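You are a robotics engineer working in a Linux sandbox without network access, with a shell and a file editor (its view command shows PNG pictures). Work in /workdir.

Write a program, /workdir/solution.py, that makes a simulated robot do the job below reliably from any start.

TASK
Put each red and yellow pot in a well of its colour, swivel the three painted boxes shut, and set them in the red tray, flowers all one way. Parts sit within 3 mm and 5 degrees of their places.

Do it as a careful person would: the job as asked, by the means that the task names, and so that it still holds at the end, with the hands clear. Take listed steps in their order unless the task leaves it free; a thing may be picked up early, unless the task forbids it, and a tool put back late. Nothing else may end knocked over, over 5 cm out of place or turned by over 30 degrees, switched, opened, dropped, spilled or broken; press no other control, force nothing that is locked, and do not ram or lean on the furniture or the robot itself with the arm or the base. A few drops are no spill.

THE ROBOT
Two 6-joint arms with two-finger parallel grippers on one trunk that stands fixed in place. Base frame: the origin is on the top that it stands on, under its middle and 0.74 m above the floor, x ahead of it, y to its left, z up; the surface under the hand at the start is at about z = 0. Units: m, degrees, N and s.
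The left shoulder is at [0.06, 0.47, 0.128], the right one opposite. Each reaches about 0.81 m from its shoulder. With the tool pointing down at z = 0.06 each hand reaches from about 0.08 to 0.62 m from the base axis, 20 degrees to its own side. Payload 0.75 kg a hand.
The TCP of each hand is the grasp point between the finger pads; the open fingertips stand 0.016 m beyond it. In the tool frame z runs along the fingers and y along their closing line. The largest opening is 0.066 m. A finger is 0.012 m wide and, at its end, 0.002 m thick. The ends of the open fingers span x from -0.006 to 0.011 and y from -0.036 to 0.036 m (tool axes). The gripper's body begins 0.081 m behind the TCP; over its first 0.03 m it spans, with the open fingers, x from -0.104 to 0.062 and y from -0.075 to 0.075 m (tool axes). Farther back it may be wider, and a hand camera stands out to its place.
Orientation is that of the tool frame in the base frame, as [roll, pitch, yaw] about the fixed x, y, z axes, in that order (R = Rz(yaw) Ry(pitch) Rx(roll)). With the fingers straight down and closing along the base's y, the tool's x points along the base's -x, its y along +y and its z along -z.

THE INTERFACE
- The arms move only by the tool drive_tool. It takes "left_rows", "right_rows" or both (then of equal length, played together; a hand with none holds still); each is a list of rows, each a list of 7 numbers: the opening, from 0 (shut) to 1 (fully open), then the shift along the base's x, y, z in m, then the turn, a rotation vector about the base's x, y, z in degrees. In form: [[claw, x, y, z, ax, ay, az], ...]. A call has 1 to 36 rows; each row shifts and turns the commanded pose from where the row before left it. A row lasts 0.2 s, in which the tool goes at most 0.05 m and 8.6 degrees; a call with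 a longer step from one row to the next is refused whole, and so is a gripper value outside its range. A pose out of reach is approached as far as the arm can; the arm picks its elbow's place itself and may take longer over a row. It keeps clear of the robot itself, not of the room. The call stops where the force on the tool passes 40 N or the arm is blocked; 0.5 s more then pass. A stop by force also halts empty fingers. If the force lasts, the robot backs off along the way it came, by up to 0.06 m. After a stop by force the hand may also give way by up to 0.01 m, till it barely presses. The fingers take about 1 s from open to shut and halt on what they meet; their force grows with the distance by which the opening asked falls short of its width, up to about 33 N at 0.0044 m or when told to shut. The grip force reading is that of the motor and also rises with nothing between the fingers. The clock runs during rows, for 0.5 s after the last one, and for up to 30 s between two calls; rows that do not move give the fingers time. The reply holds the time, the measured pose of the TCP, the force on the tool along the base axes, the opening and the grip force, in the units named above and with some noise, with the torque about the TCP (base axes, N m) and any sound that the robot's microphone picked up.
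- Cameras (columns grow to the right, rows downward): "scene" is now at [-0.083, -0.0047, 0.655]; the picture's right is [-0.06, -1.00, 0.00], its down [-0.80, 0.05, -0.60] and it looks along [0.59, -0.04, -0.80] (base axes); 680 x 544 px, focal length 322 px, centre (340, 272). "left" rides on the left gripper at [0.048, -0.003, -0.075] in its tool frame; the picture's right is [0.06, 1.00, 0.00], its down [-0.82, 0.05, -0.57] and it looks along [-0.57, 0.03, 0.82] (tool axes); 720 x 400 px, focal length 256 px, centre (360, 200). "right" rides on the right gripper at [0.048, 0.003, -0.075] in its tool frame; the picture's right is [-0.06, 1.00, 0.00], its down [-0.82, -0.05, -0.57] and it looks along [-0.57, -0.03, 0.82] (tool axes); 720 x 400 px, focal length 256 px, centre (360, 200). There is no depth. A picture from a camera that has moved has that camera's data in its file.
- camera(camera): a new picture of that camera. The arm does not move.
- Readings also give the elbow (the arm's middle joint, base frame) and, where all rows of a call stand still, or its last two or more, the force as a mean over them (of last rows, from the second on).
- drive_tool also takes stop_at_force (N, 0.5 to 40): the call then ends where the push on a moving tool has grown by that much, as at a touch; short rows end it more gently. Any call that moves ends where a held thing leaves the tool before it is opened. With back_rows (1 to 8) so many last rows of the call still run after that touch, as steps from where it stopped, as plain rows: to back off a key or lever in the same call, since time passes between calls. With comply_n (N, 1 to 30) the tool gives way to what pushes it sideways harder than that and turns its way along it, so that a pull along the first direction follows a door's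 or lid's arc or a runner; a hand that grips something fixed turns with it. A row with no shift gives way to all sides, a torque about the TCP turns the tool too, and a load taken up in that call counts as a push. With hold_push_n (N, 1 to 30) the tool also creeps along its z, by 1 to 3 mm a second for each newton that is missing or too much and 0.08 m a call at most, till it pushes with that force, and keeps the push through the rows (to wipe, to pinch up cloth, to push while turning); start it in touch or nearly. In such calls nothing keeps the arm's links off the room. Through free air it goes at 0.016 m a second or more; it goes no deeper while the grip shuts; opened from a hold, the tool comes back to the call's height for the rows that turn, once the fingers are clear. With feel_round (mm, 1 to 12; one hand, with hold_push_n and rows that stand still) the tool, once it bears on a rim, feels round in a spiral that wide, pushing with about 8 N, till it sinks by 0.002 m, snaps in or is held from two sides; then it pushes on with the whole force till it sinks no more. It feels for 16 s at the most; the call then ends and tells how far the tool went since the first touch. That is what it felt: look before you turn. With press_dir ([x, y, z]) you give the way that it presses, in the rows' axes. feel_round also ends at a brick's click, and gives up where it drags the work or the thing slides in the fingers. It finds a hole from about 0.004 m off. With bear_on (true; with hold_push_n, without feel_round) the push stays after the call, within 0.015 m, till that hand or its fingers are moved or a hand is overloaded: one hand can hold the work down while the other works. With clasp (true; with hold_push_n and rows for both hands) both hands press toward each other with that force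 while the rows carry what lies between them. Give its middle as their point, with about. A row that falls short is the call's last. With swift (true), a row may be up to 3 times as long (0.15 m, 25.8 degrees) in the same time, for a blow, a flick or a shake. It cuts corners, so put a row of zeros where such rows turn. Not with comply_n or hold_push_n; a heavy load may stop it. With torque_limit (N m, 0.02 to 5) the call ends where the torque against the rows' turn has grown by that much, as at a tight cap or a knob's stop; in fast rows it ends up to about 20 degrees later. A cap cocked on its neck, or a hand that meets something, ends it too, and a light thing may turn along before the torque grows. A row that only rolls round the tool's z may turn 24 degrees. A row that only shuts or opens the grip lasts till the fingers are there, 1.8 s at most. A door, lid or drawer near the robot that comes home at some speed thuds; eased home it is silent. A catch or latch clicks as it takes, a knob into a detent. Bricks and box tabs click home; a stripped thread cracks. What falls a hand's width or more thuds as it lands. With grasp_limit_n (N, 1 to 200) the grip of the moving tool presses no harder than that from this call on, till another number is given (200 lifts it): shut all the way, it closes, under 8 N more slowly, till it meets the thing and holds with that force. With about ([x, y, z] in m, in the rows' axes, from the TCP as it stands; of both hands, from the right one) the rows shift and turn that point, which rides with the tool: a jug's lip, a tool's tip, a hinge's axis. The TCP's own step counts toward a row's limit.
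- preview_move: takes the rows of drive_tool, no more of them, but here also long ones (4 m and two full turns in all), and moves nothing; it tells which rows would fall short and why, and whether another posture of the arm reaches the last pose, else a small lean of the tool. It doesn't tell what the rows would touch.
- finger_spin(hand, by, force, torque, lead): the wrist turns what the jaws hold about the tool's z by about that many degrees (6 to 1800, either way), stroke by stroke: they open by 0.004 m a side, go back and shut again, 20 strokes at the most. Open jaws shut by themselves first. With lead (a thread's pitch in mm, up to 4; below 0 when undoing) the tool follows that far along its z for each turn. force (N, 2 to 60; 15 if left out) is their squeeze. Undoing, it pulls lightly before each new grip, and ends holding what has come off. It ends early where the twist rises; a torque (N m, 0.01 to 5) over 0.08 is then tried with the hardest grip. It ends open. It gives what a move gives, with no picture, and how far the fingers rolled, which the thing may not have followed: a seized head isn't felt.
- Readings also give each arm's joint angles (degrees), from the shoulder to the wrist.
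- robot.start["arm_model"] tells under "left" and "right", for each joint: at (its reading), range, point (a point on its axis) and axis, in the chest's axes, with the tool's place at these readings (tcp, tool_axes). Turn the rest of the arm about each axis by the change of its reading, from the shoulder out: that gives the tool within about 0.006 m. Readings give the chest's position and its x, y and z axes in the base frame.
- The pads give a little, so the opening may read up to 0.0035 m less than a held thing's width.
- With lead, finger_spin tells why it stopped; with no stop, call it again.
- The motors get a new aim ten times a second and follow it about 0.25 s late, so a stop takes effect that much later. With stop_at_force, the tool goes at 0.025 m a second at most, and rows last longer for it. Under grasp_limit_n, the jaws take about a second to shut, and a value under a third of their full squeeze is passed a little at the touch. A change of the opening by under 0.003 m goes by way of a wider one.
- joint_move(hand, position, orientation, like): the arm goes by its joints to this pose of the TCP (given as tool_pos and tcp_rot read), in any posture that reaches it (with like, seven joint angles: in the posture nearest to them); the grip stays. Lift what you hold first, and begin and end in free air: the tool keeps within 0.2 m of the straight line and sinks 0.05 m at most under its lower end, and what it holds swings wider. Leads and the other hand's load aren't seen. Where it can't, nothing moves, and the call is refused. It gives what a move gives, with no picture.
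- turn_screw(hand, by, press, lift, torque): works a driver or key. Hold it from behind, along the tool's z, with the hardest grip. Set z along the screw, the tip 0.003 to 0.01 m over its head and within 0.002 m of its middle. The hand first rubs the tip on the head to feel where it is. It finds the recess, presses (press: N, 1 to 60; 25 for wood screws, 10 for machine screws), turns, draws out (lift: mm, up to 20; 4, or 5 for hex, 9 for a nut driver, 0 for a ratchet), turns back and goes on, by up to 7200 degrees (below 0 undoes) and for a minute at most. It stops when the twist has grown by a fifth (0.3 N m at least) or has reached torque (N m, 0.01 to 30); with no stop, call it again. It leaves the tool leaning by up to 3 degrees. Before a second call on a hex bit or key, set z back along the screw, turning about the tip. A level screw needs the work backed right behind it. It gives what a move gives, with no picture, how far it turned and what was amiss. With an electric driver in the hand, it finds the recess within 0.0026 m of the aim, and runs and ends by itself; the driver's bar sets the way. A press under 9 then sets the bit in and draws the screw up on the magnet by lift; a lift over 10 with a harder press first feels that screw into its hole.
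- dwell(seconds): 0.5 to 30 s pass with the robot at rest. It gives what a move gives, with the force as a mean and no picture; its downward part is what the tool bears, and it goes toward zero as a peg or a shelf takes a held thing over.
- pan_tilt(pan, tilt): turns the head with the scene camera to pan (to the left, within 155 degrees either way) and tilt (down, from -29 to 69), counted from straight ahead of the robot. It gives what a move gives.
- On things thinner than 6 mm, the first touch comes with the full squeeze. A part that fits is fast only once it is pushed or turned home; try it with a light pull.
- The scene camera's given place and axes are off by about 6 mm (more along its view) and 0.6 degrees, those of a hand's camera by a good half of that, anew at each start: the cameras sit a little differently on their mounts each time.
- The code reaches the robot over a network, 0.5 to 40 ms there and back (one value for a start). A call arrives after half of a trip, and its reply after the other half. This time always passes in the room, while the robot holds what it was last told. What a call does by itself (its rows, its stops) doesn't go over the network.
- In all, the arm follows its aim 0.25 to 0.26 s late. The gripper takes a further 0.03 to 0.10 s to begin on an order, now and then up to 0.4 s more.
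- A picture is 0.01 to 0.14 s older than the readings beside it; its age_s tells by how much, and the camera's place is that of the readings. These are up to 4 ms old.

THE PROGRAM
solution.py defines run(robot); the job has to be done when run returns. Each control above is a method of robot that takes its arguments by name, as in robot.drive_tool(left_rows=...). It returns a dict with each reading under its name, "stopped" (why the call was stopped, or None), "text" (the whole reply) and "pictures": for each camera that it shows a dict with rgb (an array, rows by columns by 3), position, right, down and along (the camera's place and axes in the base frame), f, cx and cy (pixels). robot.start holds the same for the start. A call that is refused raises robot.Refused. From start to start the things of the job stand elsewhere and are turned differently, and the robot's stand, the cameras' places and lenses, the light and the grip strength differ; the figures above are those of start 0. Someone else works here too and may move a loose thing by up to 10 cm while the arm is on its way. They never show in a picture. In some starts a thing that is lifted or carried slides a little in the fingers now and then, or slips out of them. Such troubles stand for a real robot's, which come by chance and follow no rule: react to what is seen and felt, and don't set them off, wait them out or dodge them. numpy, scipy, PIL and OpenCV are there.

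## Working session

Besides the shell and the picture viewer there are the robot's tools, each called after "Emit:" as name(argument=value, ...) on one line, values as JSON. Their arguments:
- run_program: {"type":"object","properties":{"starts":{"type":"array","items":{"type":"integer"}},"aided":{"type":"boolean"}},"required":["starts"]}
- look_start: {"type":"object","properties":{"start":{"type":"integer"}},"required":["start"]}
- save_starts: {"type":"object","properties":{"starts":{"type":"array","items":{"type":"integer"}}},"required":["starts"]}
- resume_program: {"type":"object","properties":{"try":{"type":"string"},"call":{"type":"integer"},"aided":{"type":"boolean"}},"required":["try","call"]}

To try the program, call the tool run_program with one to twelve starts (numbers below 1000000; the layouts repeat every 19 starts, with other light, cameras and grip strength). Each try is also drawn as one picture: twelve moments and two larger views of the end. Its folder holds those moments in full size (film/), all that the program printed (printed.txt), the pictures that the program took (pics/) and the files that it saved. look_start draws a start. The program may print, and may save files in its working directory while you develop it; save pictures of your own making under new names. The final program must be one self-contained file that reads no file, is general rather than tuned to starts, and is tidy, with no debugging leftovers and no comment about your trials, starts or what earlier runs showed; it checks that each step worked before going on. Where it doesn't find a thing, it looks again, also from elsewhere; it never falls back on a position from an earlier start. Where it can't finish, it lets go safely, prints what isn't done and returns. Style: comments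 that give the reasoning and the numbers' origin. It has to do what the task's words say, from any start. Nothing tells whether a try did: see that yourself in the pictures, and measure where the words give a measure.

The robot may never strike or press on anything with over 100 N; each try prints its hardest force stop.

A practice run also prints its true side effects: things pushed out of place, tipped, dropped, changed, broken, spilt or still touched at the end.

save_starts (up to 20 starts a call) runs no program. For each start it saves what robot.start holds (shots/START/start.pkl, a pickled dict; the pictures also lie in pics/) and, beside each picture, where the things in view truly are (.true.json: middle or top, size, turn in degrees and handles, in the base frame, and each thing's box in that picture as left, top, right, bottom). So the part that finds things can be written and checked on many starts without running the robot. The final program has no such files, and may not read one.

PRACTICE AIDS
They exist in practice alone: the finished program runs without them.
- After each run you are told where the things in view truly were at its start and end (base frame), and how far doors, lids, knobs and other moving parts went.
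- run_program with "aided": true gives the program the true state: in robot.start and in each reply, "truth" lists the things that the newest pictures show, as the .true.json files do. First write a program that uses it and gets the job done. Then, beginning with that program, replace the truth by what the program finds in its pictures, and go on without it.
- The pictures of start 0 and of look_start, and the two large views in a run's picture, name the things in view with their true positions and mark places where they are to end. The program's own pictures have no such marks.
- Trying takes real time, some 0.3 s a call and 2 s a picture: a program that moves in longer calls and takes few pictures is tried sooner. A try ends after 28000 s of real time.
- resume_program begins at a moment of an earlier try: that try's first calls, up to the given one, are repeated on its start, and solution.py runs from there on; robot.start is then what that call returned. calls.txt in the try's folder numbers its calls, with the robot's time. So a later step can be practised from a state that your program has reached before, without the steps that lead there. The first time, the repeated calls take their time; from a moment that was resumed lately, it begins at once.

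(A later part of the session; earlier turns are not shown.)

```bash
cd /workdir/dev; cat work.py
```

```text
# ---- The steps ----

CARRY = POCKET_FLOOR + LID_TOP + 0.013      # a load travels just high enough to clear any part of the job


class Hands:
    """The single steps, each guided and checked by the hand's camera."""

    def __init__(self, robot):
        self.robot, self.table = robot, Table()
        self.arms = [Arm(robot, "left"), Arm(robot, "right")]
        self.planner = Planner(self.table, self.arms)
        self.origin = None      # where the thing in hand was taken from
        self.bound_for = None   # the arm that travelled last, and its goal

    def travel(self, arm, goal):
        """Up, round and down to a pose, with 16 mm of room beside the hand and 12 mm below it.
        A load goes no higher than it must, so that it cannot fall far."""
        self.bound_for = arm, goal
        start, points, blocks = arm.pose(), arm.points(), self.table.blocks()
        levels, best = np.arange(0.0, 0.26, 0.007), None
        # If the straight way is barred, the hand draws in toward its shoulder, swings out round the head's pole,
        # or stands plumb on the way.
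        plumb = [(tip, attitude(heading(R))) for tip, R in (start, goal)]
        bows = np.array([(0.0, 0.0), (0.0, -0.06), (0.0, -0.12), (0.2 * arm.sign, 0.0), (0.45 * arm.sign, 0.0)])
        for stops, bow in itertools.product(([start, goal], [start, *plumb, goal]), bows):
            way = [start]
            for a, b in zip(stops, stops[1:]):
                way += arm.line(a, b, 0.025 if arm.load else 0.045, bow * (a[0] is not b[0]))
            tips, turns = np.array([p for p, _ in way]), np.array([R for _, R in way])
            outside = points @ turns.transpose(0, 2, 1)
            floor = (0.013 if arm.load else CARRY) - outside[..., 2].min(1)
            if not arm.load:
                floor = np.maximum(floor, tips[:, 2])
            tries = tips[:, None] * [1, 1, 0] + (floor[:, None] + levels)[..., None] * UP
            room = np.minimum(self.table.room(tries[:, :, None] + outside[:, None] + 0.004 * UP, blocks).min(2), 0.016)
            room[arm.stretch(tries, turns[:, None]) > STRETCH - 0.003] = -1.0
            need = floor + levels[(room - 0.02 * levels).argmax(1)]
            need[[0, -1]] = np.maximum(need[[0, -1]], tips[[0, -1], 2])
            # Each height is reached a row early and kept a row longer, by steps of 20 mm at most.
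            apart = np.abs(np.arange(len(way))[:, None] - np.arange(len(way)))
            tips[:, 2] = (need - 0.02 * np.maximum(apart - (1 if arm.load else 0), 0)).max(1)
            least = room.max(1).min()
            if arm.angles(zip(tips, turns)) is not None:
                merit = least - 0.03 * tips[:, 2].mean() - np.abs(bow) @ [0.005, 0.02]
                if best is None or merit > best[0]:
                    best = merit, least, list(zip(tips, turns))
                if least >= 0.016 and tips[:, 2].max() < max(start[0][2], goal[0][2]) + 0.08:
                    break
        if best is None or best[1] < min(0.0, room[0].max()):       # out of a tight place, no tighter will do
            raise Trouble("there is no free way for the %s hand" % arm.side)
        way = best[2]
        log("travel", arm.side, goal[0] * 1000, "yaw %.0f room %.3f" % (np.degrees(heading(goal[1])), best[1]), "z", np.array([p[2] for p, _ in way[::2]]) * 1000)  # DEV
        up = arm.line(start, way[0], 0.015) if way[0][0][2] > start[0][2] + 0.001 else []
        down = arm.line(way[-1], goal, 0.02) if way[-1][0][2] > goal[0][2] + 0.001 else []
        arm.drive(up + way[1:] + down)

    def park(self, arm):
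        """Above the arm's own base, where it hides nothing from the scene camera."""
        if not arm.parked:
            arm.claw = FULL_OPENING
            goal = np.r_[arm.chain.shoulder[:2] + [0.2, 0.0], 0.25], attitude(0.0)
            try:
                self.travel(arm, goal)
            except Trouble:
                tip, R = arm.pose()
                arm.drive(arm.line((tip, R), (arm.chain.shoulder * 0.15 + tip * 0.85 + 0.1 * UP, R), 0.015))
                arm.go(goal, 0.03)
            arm.parked = True

    def choose(self, arm, view, known, guesses, level=None, again=False):
        """The thing as the hand's camera shows it, near one of the guesses. known is the table's record of it,
        by which the boxes round it are blanked out."""
        labels, first = view.label.copy(), guesses[0]
        for box in self.table.boxes:
            if box is not known:
                in_tray = box.pocket is not None and known is self.table.tray
                (box.following(known, first) if in_tray else box).hide_in(view, 5)
        seen = arm.measure(view, guesses, not first.on_tray if level is None else level, again)
        view.label = labels
        if seen is None:
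            raise Trouble("the %s is not where it was" % known.name)
        return seen

    def sight(self, arm, thing, known, view=None):
        """Another look at a thing that this hand has just seen. A few edges will do, since a load may hide the rest."""
        view = view or arm.see()
        guesses = [thing] + [guess for _, guess in likely(view, thing, 0.008, 0.06, 1)]
        return self.choose(arm, view, known, guesses, again=True)

    def first_sight(self, arm, known, view=None):
        """Searches as far round as the errors of both cameras can put the thing: 28 mm once the arm is calibrated.
        The plan's room holds only if the thing still stands about where the survey put it."""
        view = view or arm.see()
        if known is self.table.tray:
            known.taken = [box.pocket for box in self.table.boxes if box.pocket is not None]
        guesses = []
        for form in self.table.forms(known):
            rated = likely(view, form, 0.028 if arm.calibrated else 0.052, 0.2, 4)
            guesses += [guess.facing(view) for rating, guess in rated if rating > rated[0][0] - 0.1]
        seen = self.choose(arm, view, known, guesses + [known] + self.table.guises(guesses[0]))
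        if seen.toppled != known.toppled:
            self.table.boxes[self.table.boxes.index(known)] = seen.moved(seen.at * [1, 1, 0], lid=0.0)
            raise Trouble("the %s does not lie as expected" % known.name)
        log("offset", (seen.at - known.at) * 1000, np.round(np.degrees(wrap(seen.yaw - known.yaw))))  # DEV
        if not known.round and abs(np.sin(seen.yaw - known.yaw)) > 0.2:
            raise Trouble("the %s has been turned" % known.name)
        return arm.register(view, seen, known)

    def take(self, move):
        """Look at the thing from above, come down round it with two more looks, grip it and check the grip."""
        arm, known, grip = move.arm, move.thing, move.grip
        arm.claw = grip.opening
        # Which way a lying pot's mouth points shows only to a camera that looks along the table.
        self.travel(arm, raised(grip.pose(known, 0.3 if known.round and known.quarters == 1 else None), HOVER))
        if arm.opening < grip.opening - 0.01:
            arm.jaws(0.0)
            raise Trouble("something keeps the %s hand from opening" % arm.side)
        if known.round:
            self.table.spotted = [pot for pot in self.table.spotted if pot.apart(known) > 0.025]
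        seen = self.first_sight(arm, known)
        if not known.round:
            self.note_lid(known, seen)
        elif seen.quarters != known.quarters or (seen.quarters == 1 and np.cos(seen.yaw - known.yaw) < 0.8):
            self.table.note(known, seen)
            raise Trouble("the %s does not stand as expected" % known.name)
        elif seen.quarters != 1:
            seen.yaw, seen.turn = known.yaw, seen.turn @ rz(known.yaw - seen.yaw)
        top = max(block[4] for block in seen.blocks()) - seen.at[2]
        for rise in (top + 0.0125 - grip.point[2], 0.0):        # first with the fingertips 9 mm above it
            arm.go(raised(grip.pose(seen), rise), 0.015)
            seen = self.sight(arm, seen, known)
            arm.trim(raised(grip.pose(seen), rise), 0.0015 if rise else 0.002)
        tip, R = arm.pose()
        miss = R.T @ (grip.pose(seen)[0] - tip)
        if np.abs(miss).max() > 0.0045:
            raise Trouble("the %s hand did not get round the %s" % (arm.side, known.name))
        arm.jaws(0.0)
        # The jaws centre the thing, and square a box to themselves.
        turned, at = R.T @ seen.turn, R.T @ (seen.at - tip)
        if not known.round:
            square = np.cross(turned[:, 1] * np.sign(turned[1, 1]), [0.0, 1.0, 0.0])
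            turned = turn(square) @ turned
            at = R.T @ (seen.at + seen.turn @ grip.point - tip) - turned @ grip.point
        at[1] = -(turned @ grip.point)[1]
        arm.load, arm.hold = known.moved(seen.at, seen.yaw, seen.lid), (turned, at)
        arm.load.pocket, arm.load.on_tray, self.origin = None, False, seen
        log("gripped", known.name, arm.opening, miss * 1000, at * 1000)  # DEV
        if not arm.holding():
            arm.load = None
            raise Trouble("the %s hand has no proper hold of the %s" % (arm.side, known.name))
        (self.table.pots if known.round else self.table.boxes).remove(known)
        if known.round:
            self.table.note(known, None)
        else:
            self.table.unseen.append(known)
            known.seated = False

    def note_lid(self, known, seen):
        """A plan made for a shut box is void if the close look shows its lid ajar or its flower at the other end."""
        if known.shut and seen.lid > 1.5 * SHUT:
            known.shut = False
            raise Trouble("a lid has come ajar")
        if np.cos(seen.yaw - known.yaw) < 0:
            raise Trouble("a box stands the other way round")

    @staticmethod
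    def pose_for(arm, target):
        """The hand's pose that brings its load to stand like the target. A pot needs only to be about upright."""
        R = rz(target.yaw) @ arm.hold[0].T
        if target.round:
            lean = np.arctan2(R[:2, 2] @ rz(heading(R))[:2, 0], -R[2, 2])
            R = attitude(heading(R), lean)
            return target.at + target.middle - R @ (arm.hold[1] + arm.hold[0] @ arm.load.middle), R
        return target.at - R @ arm.hold[1], R

    def let_go(self, arm):
        """Open just wide enough, and rise clear of the thing."""
        load, arm.load = arm.load, None
        arm.jaws(load.width + 0.007)
        arm.go(raised(arm.pose(), 0.03), 0.01, free=False)

    def lower(self, arm, target, press=0.001):
        """Straight down with the wrist as it is; returns how far above the target the load has stopped."""
        tip = self.pose_for(arm, target)[0]
        arm.go((tip - press * UP, arm.pose()[1]), 0.006, free=False)
        log("lowered", (arm.pose()[0] - tip) * 1000)  # DEV
        return arm.pose()[0][2] - tip[2]

    def set_down(self, arm, target):
        """Put the load on the table, if the hand's camera shows the place to be still free."""
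        self.travel(arm, raised(self.pose_for(arm, target), 0.025))
        view = arm.see()
        middle = target.skin().mean(0)
        around = view.labels(view.project(target.world((middle + 1.15 * (target.skin() - middle)) * [1, 1, 0])))
        if among(around, (WOOD, WHITE, RED, YELLOW)).mean() > 0.3:
            raise Trouble("the place for the %s is no longer free" % target.name)
        arm.go(raised(self.pose_for(arm, target), 0.008), 0.015)
        if self.lower(arm, target) > 0.006:
            raise Trouble("the %s came down on something" % target.name)
        self.record(arm, target)
        self.let_go(arm)

    def record(self, arm, place):
        """Enter the load in the table where it is about to be left, so that the hand keeps clear of it."""
        left = arm.load.moved(place.at, place.yaw)
        left.confirmed = False
        if left.round:
            self.table.pots.append(left)
        else:
            self.table.unseen = [box for box in self.table.unseen if box.filled is not left.filled]
            self.table.boxes.append(left)
        return left

    def approach(self, move, rise, back=0.0):
        """Bring the load high over its place in the anchor, and as much of the way back toward the camera's side
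        as there is room for. Returns the anchor as seen from there."""
        arm = move.arm
        tip, R = raised(self.pose_for(arm, move.target), rise)
        for share in (1.0, 0.5, 0.0):
            goal = tip - share * back * rz(heading(R))[:, 0], R
            room = self.table.room(goal[0] + arm.points() @ R.T, self.table.blocks()).min()
            if room > 0.01 and arm.solve(goal) is not None:
                break
        self.travel(arm, goal)
        return self.first_sight(arm, move.anchor)

    def line_up(self, move, anchor, hover, tolerance):
        """Bring the load to hover(its place) and correct that by one more look. Returns the anchor and the place."""
        move.arm.go(hover(move.target.following(move.anchor, anchor)), 0.012)
        anchor = self.sight(move.arm, anchor, move.anchor)
        target = move.target.following(move.anchor, anchor)
        move.arm.trim(hover(target), tolerance)
        return anchor, target

    def carry_aside(self, move):
        self.take(move)
        self.set_down(move.arm, move.target)

    def turn_up(self, move):
        """Give a pot a quarter turn toward upright: the hand takes it leaning one way and lets go leaning the other."""
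        arm, target = move.arm, move.target
        self.take(move)
        R = attitude(target.yaw + move.grip.yaw, move.grip.release)
        tip = target.at + target.middle - R @ (arm.hold[1] + arm.hold[0] @ arm.load.middle)
        self.travel(arm, (tip + 0.015 * UP, R))
        arm.go((tip + 0.001 * UP, R), 0.006, free=False)
        arm.see()  # DEV
        self.table.pots.append(target)
        self.table.mishaps.append(target.at)
        self.let_go(arm)
        arm.see()  # DEV

    def fill(self, move):
        """Put a pot in its well, which leaves it 2.3 mm all round but has no room for the fingers to open:
        they stop 2 mm above the box, and the pot slides down the rest."""
        arm, known = move.arm, move.anchor
        self.take(move)
        known.checked = False
        box = self.approach(move, 0.035)
        box, target = self.line_up(move, box, lambda place: raised(self.pose_for(arm, place), 0.01), 0.001)
        if self.lower(arm, target) > 0.006:
            raise Trouble("the %s did not enter its well" % target.name)
        if arm.pose()[0][2] < box.at[2] + BOX_TOP + 0.0005:
            arm.go(raised(arm.pose(), 0.003))
        # The way down strays by up to 3 mm, and a pot that brushes the well's edge may tip and wedge.
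        tip, R = arm.pose()
        middle = tip + R @ (arm.hold[1] + arm.hold[0] @ arm.load.middle)
        arm.trim((tip + (target.at - middle) * [1, 1, 0], R), 0.0013)
        log("released", (arm.pose()[0] + arm.pose()[1] @ (arm.hold[1] + arm.hold[0] @ arm.load.middle) - target.at - target.middle) * 1000)  # DEV
        dev_offset(arm)  # DEV
        arm.load = None
        arm.jaws(target.width + 0.006)
        if arm.opening < target.width + 0.004:      # the tips brace in the well and would lift the box
            arm.jaws(target.width - 0.008)
        arm.go(raised(arm.pose(), 0.02), 0.01)
        arm.claw = FULL_OPENING
        arm.go(raised(arm.pose(), 0.02))
        view = arm.see()
        box = self.sight(arm, box, known, view)
        there, high_side = box.content(view, target.colour)
        known.filled[target.colour] = known.checked = there and high_side is None
        if not known.checked:
            raise Trouble("the %s is not seen to stand in its well" % target.name)

    def press_home(self, arm, known, box, colour, side):
        """Press a leaning pot's high side down to 2 mm under the rim of a level pot, with the closed fingers.
        They slant outward, as the rim does when the pot rolls back; a plumb push would only jam it."""
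        def point(out, height):
            return box.well(colour, WELL_FLOOR + height) + out * rz(box.yaw) @ side

        R = self.planner.into_box(arm, known, point(0.01, POT_H), box.yaw + np.arctan2(side[1], side[0]))
        if R is None:
            return
        self.travel(arm, (point(0.0, 0.065), R))
        box = self.sight(arm, box, known)
        arm.jaws(0.0)
        above, home = (point(0.005, POT_H + 0.015), R), (point(0.011, POT_H - 0.002), R)
        arm.go(above, 0.012)
        arm.trim(above, 0.0015)
        arm.go(home, 0.002, free=False)
        log("pressed", (arm.pose()[0] - home[0]) * 1000, side)  # DEV
        arm.go(raised(above, 0.015), 0.008, free=False)

    def look_into(self, known, arm, pose):
        """Find out what the wells hold, and press a pot home that leans in one. If it still leans after
        three presses, it is left so; the lid will show whether it lies low enough."""
        for presses in range(4):
            arm.claw = FULL_OPENING
            self.travel(arm, pose)
            view = arm.see()
            seen, leaning = self.first_sight(arm, known, view), None
            for colour in WELL_X:
                known.filled[colour], side = seen.content(view, colour)
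                if side is not None:
                    leaning = colour, side
            if not leaning or presses == 3:
                break
            self.press_home(arm, known, seen, *leaning)
        known.checked = True

    def hunt(self, spot, arm, pose):
        """Look for missing pots round a spot. The nearest box, if it shows, sets the picture right."""
        table = self.table
        arm.claw = FULL_OPENING
        self.travel(arm, pose)
        view = arm.see()
        nearest = min(table.boxes, key=lambda box: gap_to(box.blocks(), spot))
        try:
            seen = self.first_sight(arm, nearest, view)
        except Trouble:
            seen = nearest
        for thing in table.things():
            (seen if thing is nearest else thing).hide_in(view, 3 if thing is nearest else 8)
        near = table.allowed & (np.linalg.norm(CELLS - spot, axis=2) < 0.12)
        table.searched |= near & swept(view)
        for colour in (colour for colour in WELL_X if table.missing(colour) > 0):
            for blob in find_pots(view, near, colour)[:2]:
                pot = arm.measure(view, [blob] + table.guises(blob), level=True)
                log("  blob", blob.at * 1000, "%.2f %.2f" % (blob.rating, blob.share), pot)  # DEV
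                if pot:
                    table.spotted.append(Pot(pot.at * [1, 1, 0] + nearest.at - seen.at, colour))
                    break

    def shut(self, known, arm, yaw, lean):
        """Push the lid round with the closed fingers, look, and push again until it is shut."""
        def look_from_above():
            arm.claw = FULL_OPENING
            self.travel(arm, (known.at + 0.085 * UP - 0.008 * rz(yaw)[:, 0], attitude(yaw, lean)))
            return arm.see()

        view = look_from_above()
        seen = self.first_sight(arm, known, view)
        for colour in WELL_X if known.lid > 1.9 else (): log("  wells", seen.content(view, colour))  # DEV
        for _ in range(5):
            known.at[:2], known.yaw, known.lid = seen.at[:2], seen.yaw, seen.lid
            if seen.lid < SHUT:
                known.shut = True
                return
            choice = self.planner.push(arm, known)
            if choice is None:
                raise Trouble("the lid has no room to turn")
            yaw, lean = choice[2:]
            self.travel(arm, raised(push_path(seen, yaw, lean)[0], 0.04))
            seen = self.sight(arm, seen, known)
            path = push_path(seen, yaw, lean)
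            arm.jaws(0.0)
            arm.go(path[0], 0.012)
            if np.linalg.norm(arm.pose()[0] - path[0][0]) > 0.007:
                raise Trouble("the fingers did not get down beside the lid")
            back = path[-1][0] + 0.008 * rz(seen.yaw)[:, 1], path[-1][1]
            away = arm.line(path[-1], back, 0.008) + arm.line(back, raised(back, 0.03), 0.015)
            arm.drive(path[1:] + [path[-1]] * 2 + away, free=False)
            known.lid = 0.0
            view = look_from_above()
            # Box and lid have both turned by unknown amounts; an open lid is credited with its larger area.
            rated = [(rating + 0.1 * min(lid, 1.2), guess) for lid in np.radians([0, 8, 18, 35, 55, 80, 105, 130])
                     for rating, guess in likely(view, seen.moved(seen.at, seen.yaw - 0.2, lid), 0.032, 0.36, 3)]
            guesses = [guess.facing(view) for _, guess in sorted(rated, key=lambda pair: -pair[0])[:8]]
            seen = self.choose(arm, view, known, guesses)
        raise Trouble("the lid does not stay shut")

    def tip_over(self, known, arm, yaw):
        """Stand a toppled box on its bottom again. The lid keeps the pots in their wells meanwhile."""
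        arm.claw = FULL_OPENING
        self.travel(arm, (known.at + (TOPPLED_TOP + 0.04) * UP - 0.008 * rz(yaw)[:, 0], attitude(yaw)))
        view = arm.see()
        seen = self.first_sight(arm, known, view)
        side = seen.lid_side(view)
        if not side:
            raise Trouble("it does not show on which side the toppled box has its lid")
        path = tipping_path(seen, side, yaw)
        arm.go(raised(path[0], 0.02), 0.015)
        arm.trim(raised(path[0], 0.02), 0.002)
        arm.go(path[0], 0.008)
        landing = known.world(np.array([0.0, -side * (LID_TOP + TOPPLED_TOP) / 2, 0.0]))
        self.table.boxes[self.table.boxes.index(known)] = Box(landing, known.yaw).succeed(known)
        self.table.mishaps.append(landing)
        arm.drive(path[1:] + arm.line(path[-1], raised(path[-1], 0.03), 0.015), free=False)
        arm.see()  # DEV

    def seat(self, move):
        """Set a box in its pocket. That leaves it 1.3 mm all round, little more than the joints stray. So it dips in
        gently first; if it meets the rim, it is lifted and lined up anew, as sliding it would drag the tray along."""
        arm, depth = move.arm, TRAY_TOP - POCKET_FLOOR
        self.take(move)
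        for box in self.table.boxes:
            box.confirmed = False

        def hover(aside, place):
            """From here a dip of 4 mm brings the box to the rim, so far aside from the middle."""
            tip, R = self.pose_for(arm, place.moved(place.world(aside)))
            return tip + depth * UP - 0.004 * arm.slope(), R

        # The picture ends about under the camera, and 50 mm farther ahead for each radian of lean.
        # The hand stands back until the tray's near end is 12 mm inside it.
        ahead = move.grip.point[0] * np.cos(move.grip.yaw) + 0.05 * move.grip.lean
        tray = self.approach(move, CARRY, max(0.026 + ahead, 0.0))
        # After two misses the camera's error is to blame, and the aim is shifted in turn.
        for aside in 0.001 * np.array([[0, 0, 0], [0, 0, 0], [1, 0, 0], [-1, 0, 0], [0, 1, 0], [0, -1, 0]]):
            tray, target = self.line_up(move, tray, functools.partial(hover, aside), 0.0005)
            rim = self.pose_for(arm, target)[0][2] + depth
            arm.dip(rim - 0.006)
            log("dipped", (arm.pose()[0] - self.pose_for(arm, target)[0]) @ rz(target.yaw) * 1000)  # DEV
            if arm.pose()[0][2] < rim - 0.001:
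                self.lower(arm, target, 0.002)
            # With one end on the rim, the box pivots between the pads and lets the hand sink; a picture shows that.
            arm.see()
            tip, R = arm.pose()
            corners = tip + (rectangle(BOX_HALF, 0.0) @ arm.hold[0].T + arm.hold[1]) @ R.T
            log("corners", (corners[:, 2] - POCKET_FLOOR) * 1000)  # DEV
            if corners[:, 2].max() < TRAY_TOP - 0.004:
                break
            log("ON RIM")  # DEV
            arm.go(raised(self.pose_for(arm, target), depth + 0.014), 0.008, free=False)
        else:
            raise Trouble("the box does not enter its pocket")
        self.table.relate(self.record(arm, move.target))
        self.let_go(arm)

    def look_over(self, arm, pose):
        """Measure the tray and the lids in it in one picture. A seated box lies level and in the middle of
        its pocket; one that rests on the rim is 12 mm higher along some side. Glare widens a lid by a pixel
        or so, which makes it seem up to 5 mm nearer; the limit lies midway between the two."""
        arm.claw = FULL_OPENING
        self.travel(arm, pose)
        view = arm.see()
        tray, top = self.first_sight(arm, self.table.tray, view), rectangle(BOX_HALF, LID_TOP)
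        boxes = [box for box in self.table.boxes if box.pocket is not None]
        for box in boxes:
            box.confirmed, box.seated = True, False
            expected = box.following(self.table.tray, tray)
            expected.lid, expected.yaw_spread = 0.0, 0.012      # the pocket allows 1.5 degrees either way
            seen = self.choose(arm, view, box, [expected], level=False)
            miss = (top @ seen.turn.T + seen.at - tray.at) @ tray.turn - tray.local(expected.world(top))
            log("seat check", miss[:, 2] * 1000, miss.mean(0) * 1000, "share %.2f lid %.1f" % (seen.share, np.degrees(seen.lid)))  # DEV
            box.shut = seen.lid < 1.5 * SHUT
            lift = (miss[:, 2] + np.roll(miss[:, 2], 1)).max() / 2
            box.seated = box.shut and lift < 0.0085 and np.linalg.norm(miss.mean(0)[:2]) < 0.005
        if not all(box.seated for box in boxes):
            raise Trouble("a box is not seen to lie shut and flat in its pocket")

    def put_back(self, arm):
        """After trouble: set the load down where it came from, or else on the nearest free place."""
        for attempt in range(4):
            if not arm.load:
                return
            places = [] if self.origin.on_tray else [self.origin.moved(self.origin.at * [1, 1, 0])]
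            places += [place for _, place in self.planner.free_places(arm.load, [arm], self.origin.at)]
            places = [place for place in places if arm.solve(raised(self.pose_for(arm, place), CARRY)) is not None]
            try:
                self.set_down(arm, places[min(3 * attempt, len(places) - 1)])
            except (Trouble, IndexError) as trouble:
                print("while setting down:", trouble)
        if arm.load:        # as a last resort, straight down where it is
            tip, R = arm.pose()
            arm.go(raised((tip, R), -(tip + R @ arm.hold[1])[2]), 0.006, free=False)
            self.let_go(arm)
```

```bash
cd /workdir/dev; cat things.py table.py
```

```text
# ---- The things of the job ----

class Thing:
    """A part of the job: the middle of its foot, its turn about the vertical and, for a box, its lid's angle."""
    round, on_tray, toppled = False, False, False
    yaw_spread = 0.1        # how well its yaw is guessed before an edge fit
    handicap = 0            # by how many edge points its fit must beat a likelier guess

    def __init__(self, at, yaw=0.0, lid=0.0):
        self.at, self.yaw, self.lid = np.array(at, float), yaw, lid

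    def world(self, points):
        return points @ rz(self.yaw).T + self.at

    def local(self, points):
        return (points - self.at) @ rz(self.yaw)

    def moved(self, at, yaw=None, lid=None):
        """A copy that stands elsewhere."""
        other = copy.copy(self)
        Thing.__init__(other, at, self.yaw if yaw is None else yaw, self.lid if lid is None else lid)
        return other

    def following(self, before, after):
        """This thing as it would stand if it went along with another, from before to after."""
        return self.moved(after.world(before.local(self.at)), self.yaw + after.yaw - before.yaw)

    def apart(self, other):
        return np.linalg.norm(self.at[:2] - other.at[:2])

    def clear_of(self, others, distance):
        return all(self.apart(other) > distance for other in others)

    def facing(self, view):
        return self

    def hide_in(self, view, margin):
        for solid in self.solids():
            seen = (self.world(solid) - view.place) @ view.axes.T
            if seen[:, 2].min() > 0.02:
                pixels = view.pixel(seen)
                view.hide(pixels[hull(pixels)], margin)


class Box(Thing):
    name, width = "box", 2 * BOX_HALF[1]
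    least_share = 0.5       # of its edges must fit; shadows and neighbours may spoil the rest

    def __init__(self, at, yaw=0.0, lid=0.0):
        super().__init__(at, yaw, lid)
        # Only a close look with a hand's camera makes a box count as filled, shut or seated.
        self.filled, self.shut, self.seated = {RED: False, YELLOW: False}, False, False
        self.checked = True                             # false while it is unknown what its wells hold
        self.confirmed = False                          # seen seated since a hand was last among the pockets
        self.pocket = None                              # the pocket that it is in or over
        self.on_tray = False

    def succeed(self, old):
        """Takes over what close looks have shown of the same box, and returns itself."""
        self.filled, self.checked, self.shut = old.filled, old.checked, old.shut and self.lid < 0.15
        if self.shut:
            self.lid = 0.0
        return self

    def probes(self, gap):
        return box_probes(self.lid, gap)

    def edges(self, view, R, t, lid):
        return box_edges(view, R, t, lid, self.pocket is not None)

    def solids(self):
        return [BODY, swivel(LID, self.lid)]

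    def skin(self):
        """Points round its underside."""
        foot = np.vstack([along(rectangle(BOX_HALF, 0.0), 0.016)[0], rectangle(BOX_HALF, 0.0)])
        return np.vstack([foot, swivel(foot + BOX_TOP * UP, self.lid)])

    def blocks(self):
        """What the hands must keep clear of: (middle, yaw, half sizes, rounding, top)."""
        return [(self.at, self.yaw, BOX_HALF, 0.0, self.at[2] + BOX_TOP),
                (self.world(swivel(np.zeros(3), self.lid)), self.yaw + self.lid, BOX_HALF, 0.0, self.at[2] + LID_TOP)]

    def facing(self, view):
        """A shut box has the same outline both ways round; the flower tells which is right."""
        petals = ring(0.008, 0.0, 16) + FLOWER
        if self.lid < 0.15 and view.redness(self.world(petals * [-1, 1, 1])) > view.redness(self.world(petals)) + 0.05:
            return self.moved(self.at, wrap(self.yaw + np.pi))
        return self

    def well(self, colour, z):
        return self.world(np.array([WELL_X[colour], 0.0, z]))

    def content(self, view, colour):
        """Whether a close picture shows a pot in this well and, if it leans, the direction in the box's frame
        in which its rim is highest. Level or wedged, a pot has its mouth within 3 mm of the same place."""
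        def pose(x):
            R = rz(self.yaw) @ turn([x[3], x[4], 0.0])
            foot = self.well(colour, WELL_FLOOR + POT_H) + x[:3] - POT_H * R[:, 2]
            return view.axes @ R, view.axes @ (foot - view.place), 0.0

        def best(guesses):
            spread = np.diag([0.002, 0.002, 0.002, 0.1, 0.1]) ** 2
            fits = [Fit(view, lambda *_: rim_edges(Pot(self.at, colour)), pose, guess, spread, (8, 5, 3, 2))
                    for guess in guesses]
            return max(fits, key=lambda fit: fit.merit - fit.surprise)

        # A level pot shows nearly its whole rim, and the fit is good to 3 degrees.
        level = best([x, y, -0.001, 0.0, 0.0] for x, y, _ in ring(0.002, 0.0, 4))
        log("in well", colour, "share %.2f" % level.share, level.x * [1000, 1000, 1000, 57.3, 57.3])  # DEV
        if level.share > 0.7 and np.linalg.norm(level.x[3:]) < np.radians(4.0):
            return True, None
        # A leaning one shows over half of it; an empty well's painted floor matches less.
        leaning = best([0.0, 0.0, 0.002, x, y] for tilt in (0.35, 0.65) for x, y, _ in ring(tilt, 0.0, 8))
        log("aslant", colour, "share %.2f" % leaning.share, leaning.x * [1000, 1000, 1000, 57.3, 57.3])  # DEV
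        if leaning.share > 0.52:
            return True, unit(np.array([-leaning.x[4], leaning.x[3], 0.0]))
        return False, None


class ToppledBox(Box):
    """A shut box that has been dropped and lies on one of its long sides."""
    name, width, toppled, handicap = "toppled box", LID_TOP, True, 6

    def probes(self, gap):
        top = along(rectangle(TOPPLED_HALF - 0.003, TOPPLED_TOP), 0.008)[0]
        return [(top[:, None], ON_BOX, 1.0), (surround(TOPPLED_HALF, TOPPLED_TOP, gap, 0.01), BESIDE_BOX, 1.0)]

    def edges(self, view, R, t, lid):
        return [("wood", *outline(view, TOPPLED, TOPPLED @ R.T + t, 0.003)[0], False)]

    def solids(self):
        return [TOPPLED]

    def blocks(self):
        """Body and lid as one block, given for both."""
        return 2 * [(self.at, self.yaw, TOPPLED_HALF, 0.0, self.at[2] + TOPPLED_TOP)]

    def facing(self, view):
        return self

    def lid_side(self, view):
        """1 if its lid faces its +y, -1 if its -y, and 0 if a close picture does not tell. The gap under the lid
        shows as a line that is over a tenth darker than the wood beside it; the grain is fainter and broader."""
        def gap(side):
            seam = side * (BOX_TOP - LID_TOP / 2) + np.linspace(-0.003, 0.003, 25)
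            light = np.array([view.tint(self.world(np.linspace([-0.03, y, TOPPLED_TOP], [0.03, y, TOPPLED_TOP], 20)))[1]
                              for y in seam])
            return (np.minimum(light[:-8], light[8:]) - light[4:-4]).max()

        log("seam", gap(1) * 100, gap(-1) * 100)  # DEV
        difference = gap(1) - gap(-1)
        return np.sign(difference) if abs(difference) > 0.1 else 0


class Tray(Thing):
    name, least_share = "tray", 0.45
    taken = ()                          # the pockets that hold a box

    def probes(self, gap):
        return tray_probes(gap, self.taken)

    def edges(self, view, R, t, lid):
        return tray_edges(view, R, t)

    def solids(self):
        return [TRAY]

    def blocks(self):
        return [(self.at, self.yaw, TRAY_HALF, 0.0, TRAY_TOP)]

    def pocket(self, index):
        return self.world(np.array([0.0, POCKET_Y[index], POCKET_FLOOR]))


class Pot(Thing):
    """A pot that has been dropped may lie on its side (one quarter turn from upright, its mouth toward its yaw)
    or stand on its head (two)."""
    round, width, least_share = True, 2 * POT_R, 0.55

    def __init__(self, at, colour, quarters=0, yaw=0.0):
        super().__init__(at, yaw)
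        self.colour, self.quarters, self.name = colour, quarters, COLOUR_NAME[colour] + " pot"
        self.middle = np.array([0.0, 0.0, POT_R if quarters == 1 else POT_H / 2])
        self.yaw_spread, self.handicap = (0.1, 6) if quarters == 1 else (1e-4, 0)

    def posed(self, points):
        return (points - [0.0, 0.0, POT_H / 2]) @ turn([0.0, self.quarters * np.pi / 2, 0.0]).T + self.middle

    def probes(self, gap):
        return pot_probes(self.colour)

    def edges(self, view, R, t, lid):
        return pot_edges(view, R, t, self)

    def solids(self):
        return [self.posed(POT)]

    def skin(self):
        return ring(POT_R, 0.0, 10)

    def blocks(self):
        return [(self.at, 0.0, np.zeros(2), POT_R, self.at[2] + 2 * self.middle[2])]
# ---- What is known of the table ----

SHOULDER = (0.06, 0.47)     # of the left arm, from the task; the right one is opposite


def robot_blocks():
    """The head's pole with its foot, and each arm's turret with its plate, as the cameras show them."""
    def post(x, y, radius, top):
        return np.array([x, y, 0.0]), 0.0, np.zeros(2), radius, top

    turrets = [post(SHOULDER[0], side * SHOULDER[1], radius, top)
               for side in (-1, 1) for radius, top in ((0.115, 0.016), (0.1, 0.19))]
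    return [post(0, 0, 0.052, 0.06), post(0, 0, 0.035, 1.0)] + turrets


class Table:
    """Where the things of the job stand, and how much room the others leave, as the scene camera last saw it."""

    def __init__(self):
        self.boxes, self.pots, self.tray = [], [], None
        self.unseen = []            # boxes that are known but were not found this time
        self.doubtful = []          # blobs that may be partly hidden pots
        self.spotted = []           # pots that a hand's camera found and the scene camera may not see
        self.upset = []             # pots that a hand's camera found not to stand upright
        self.mishaps = []           # places where a load was lost or put down in an unknown way
        self.strangers = None       # the doubtful blobs of the first survey
        self.searched = np.zeros(CELLS.shape[:2], bool)     # cells that a hand's camera has searched for pots
        self.clear = np.ones((1, len(MAP_X), len(MAP_Y)), np.float32)       # distance from clutter, layer by layer
        self.allowed = None         # cells where a part of the job can stand
        self.unswept = None         # cells where the scene camera cannot rule a pot out
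        self.inland = None          # distance of each cell from the table's edge

    def things(self):
        return self.boxes + self.pots + ([self.tray] if self.tray else [])

    def wanted(self, colour):
        """How many wells of this colour are still empty."""
        return 3 - sum(box.filled[colour] for box in self.boxes + self.unseen)

    def note(self, pot, seen):
        """Keep in mind how a close look showed a pot to lie; None if it has been taken away."""
        self.upset = [other for other in self.upset if other.apart(pot) > 0.02]
        if seen and seen.quarters:
            self.upset.append(seen.moved(pot.at))

    def near_mishap(self, thing):
        return any(np.linalg.norm(place - thing.at) < 0.25 for place in self.mishaps)

    def forms(self, thing):
        """The thing and, if it is a shut box that may have been dropped, the other way in which it can lie."""
        if not (thing in self.boxes and thing.shut and not thing.seated and self.near_mishap(thing)):
            return [thing]
        other = (Box if thing.toppled else ToppledBox)(thing.at, thing.yaw).succeed(thing)
        other.on_tray = thing.on_tray
        return [thing, other]

    def guises(self, thing):
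        """Other ways in which a pot may lie at its place. The lamp's nut and beads could pass for toppled pots,
        so these count only near a mishap, and not where something has stood from the start."""
        if not (thing.round and self.near_mishap(thing) and thing.clear_of(self.strangers, 0.03)):
            return []
        return [Pot(thing.at, thing.colour, quarters) for quarters in (0, 2)] + [
            Pot(thing.at, thing.colour, 1, yaw) for yaw in np.radians(np.arange(0, 360, 22.5))]

    def survey(self, view):
        backdrop = find_backdrop(view)
        self.allowed = (distance_to(backdrop) > 0.012) & (gap_to(robot_blocks(), CELLS) > 0.005)
        self.survey_boxes(view, self.survey_tray(view))
        if self.tray:
            self.tray.hide_in(view, 1)
        self.survey_pots(view)
        if self.strangers is None:
            self.strangers = self.doubtful
        self.unswept = ~swept(view)
        for thing in self.things():
            thing.hide_in(view, 3)
        self.map_clutter(view, backdrop)

    def survey_tray(self, view):
        """Finds the tray, and returns the boxes that were left in its pockets and whose lids still show there."""
        before, self.tray = self.tray, find_tray(view, self.allowed)
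        if not (before and self.tray):
            return []
        self.tray.yaw = wrap(self.tray.yaw + np.pi * (np.cos(self.tray.yaw - before.yaw) < 0))
        lid = np.vstack([along(rectangle(BOX_HALF - inset, LID_TOP), 0.008)[0] for inset in (0.004, 0.010)])
        stayed = []
        for box in self.boxes:
            there = box.following(before, self.tray)
            shows = among(view.labels(view.project(there.world(lid))), PALE).mean() > 0.7
            if box.pocket is not None and box.shut and shows:
                stayed.append(box)
                box.at, box.yaw = there.at, there.yaw
        return stayed

    def survey_boxes(self, view, stayed):
        """Finds the other boxes: first with their lids as last seen, and failing that with lids at any angle."""
        for box in stayed:
            box.hide_in(view, 1)
        known, count = [box for box in self.boxes + self.unseen if box not in stayed], 3 - len(stayed)
        lids = {round(max(box.lid, 0.0) * 5) / 5 for box in known} or {LID_OPEN}
        found = find_boxes(view, self.allowed, lids, count) if count else []
        if len(found) < count or any(box.rating < 0.82 for box in found):
            found = find_boxes(view, self.allowed, np.radians([0, 12, 25, 40, 55, 70, 85, 100, 115, 130]), count)
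        # What close looks have shown of a box goes over to the one found that has changed least from it.
        slots = known + [None] * (count - len(known))
        order = min(itertools.permutations(slots), key=lambda order: sum(
            0.2 if old is None else box.apart(old) + 0.05 * abs(box.lid - old.lid) for box, old in zip(found, order)))
        for k, old in enumerate(order[:len(found)]):
            if old:     # from afar a toppled box passes for an upright one beside its true place
                found[k] = old if old.toppled and old.apart(found[k]) < 0.03 else found[k].succeed(old)
        for box in found:
            box.hide_in(view, 1)
            self.relate(box)
        self.boxes, self.unseen = stayed + found, [old for old in order[len(found):] if old]

    def relate(self, box):
        """Notes whether a box lies on the tray, or in a pocket, which then places it better than the picture does."""
        if self.tray:
            box.on_tray = gap_to(self.tray.blocks(), box.world(prism(BOX_HALF, 0.0, 0.0))).min() < -0.008
            for index in range(3):
                off = np.linalg.norm((self.tray.pocket(index) - box.at)[:2])
                if off < 0.012 and abs(np.sin(box.yaw - self.tray.yaw)) < 0.15:
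                    box.pocket, box.at = index, self.tray.pocket(index)
                    box.yaw = wrap(self.tray.yaw + np.pi * (np.cos(box.yaw - self.tray.yaw) < 0))
        if box.on_tray and box.pocket is None:
            box.at[2] = TRAY_TOP - 0.004

    def survey_pots(self, view):
        """Finds the pots. One that only a hand's camera saw is kept until bare cloth shows at its place."""
        self.pots, self.doubtful = [], []
        self.spotted = [pot for pot in self.spotted
                        if (view.labels(view.project(pot.world(ring(0.008, POT_H / 2, 8)))) == TABLE).mean() < 0.7]
        for colour in WELL_X:
            blobs = find_pots(view, self.allowed, colour)
            # The lamp's brass nut is the nearest look-alike, but it cannot match both a pot's disc and its outline.
            sure = [pot for pot in blobs if pot.rating > (0.75 if pot.rating + pot.share > 1.64 else 0.95)]
            sure += [pot for pot in self.spotted if pot.colour == colour and pot.clear_of(sure, 0.025)]
            for pot in sure:
                self.pots.append(next((other.moved(pot.at) for other in self.upset if pot.apart(other) < 0.02), pot))
            self.doubtful += [pot for pot in blobs if pot.clear_of(sure, 0.025)]

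    def missing(self, colour):
        """How many pots of this colour are still to be found."""
        return self.wanted(colour) - sum(pot.colour == colour for pot in self.pots)

    def hiding_place(self):
        """The likeliest place that is left for a missing pot, or None: a blob of its colour or a patch of table that
        no camera has seen, best by a box or by a mishap."""
        bodies = [block for thing in self.things() for block in thing.blocks()[:1]] + robot_blocks()
        hidden = self.unswept & self.allowed & (gap_to(bodies, CELLS) > 0.013) & (self.clear[0] > 0.008)
        size = cv2.blur((hidden & ~self.searched).astype(np.float32), (7, 7))
        for blob in self.doubtful:
            if self.missing(blob.colour) > 0:
                hidden[cell_of(blob.at)], size[cell_of(blob.at)] = True, 1.0 + blob.rating
        reach = np.hypot(CELLS[..., 0] - SHOULDER[0], np.abs(CELLS[..., 1]) - SHOULDER[1])
        suspects = self.boxes + [Pot(place, RED) for place in self.mishaps]
        away = gap_to([block for thing in suspects for block in thing.blocks()], CELLS)
        merit = np.where(hidden & ~self.searched & (size > 0.08) & (reach < 0.66) & (CELLS[..., 0] > 0.0),
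                         size - 15 * np.maximum(away, 0), -np.inf)
        return CELLS[np.unravel_index(merit.argmax(), merit.shape)] if merit.max() > -np.inf else None

    def map_clutter(self, view, backdrop):
        """For each layer, the distance to whatever else hides the table. Such a thing may stand as tall as the
        picture allows, except that the leaflets lean back. Dark pixels are the robot itself or shadows."""
        def strange(z):
            return among(view.labels(view.project(CELLS + z * UP)), (OTHER, WOOD, RED, YELLOW, WHITE))

        cloth = np.argwhere(view.labels(view.project(CELLS)) == TABLE)[:, ::-1].astype(np.int32)
        on_table = cv2.fillConvexPoly(np.zeros(backdrop.shape, np.uint8), cv2.convexHull(cloth), 1) > 0
        self.inland = distance_to(~on_table)
        solid = strange(0.0) & on_table & ~backdrop & (CELLS[..., 0] > 0.0) & (gap_to(robot_blocks(), CELLS) > 0.02)
        solid = cv2.morphologyEx(solid.astype(np.uint8), cv2.MORPH_OPEN, np.ones((3, 3), np.uint8)) > 0
        behind_foot = np.cumsum(backdrop, 0) * CELL
        layers = []
        for z in np.arange(0, 0.3, LEVEL):
            solid &= strange(z)
            layers.append(distance_to(solid | (backdrop & (behind_foot > LEAFLET_LEAN * z))))
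        self.clear = np.minimum(np.array(layers + [np.ones_like(layers[0])]), 1.0)

    def blocks(self, without=()):
        return robot_blocks() + [block for thing in self.things() if thing not in without for block in thing.blocks()]

    def room(self, points, blocks):
        """Distance of each point from the nearest obstacle."""
        layer = np.clip(points[..., 2] / LEVEL, 0, len(self.clear) - 1).astype(int)
        return np.minimum(self.clear[(layer,) + cell_of(points)], gap_to(blocks, points))
```

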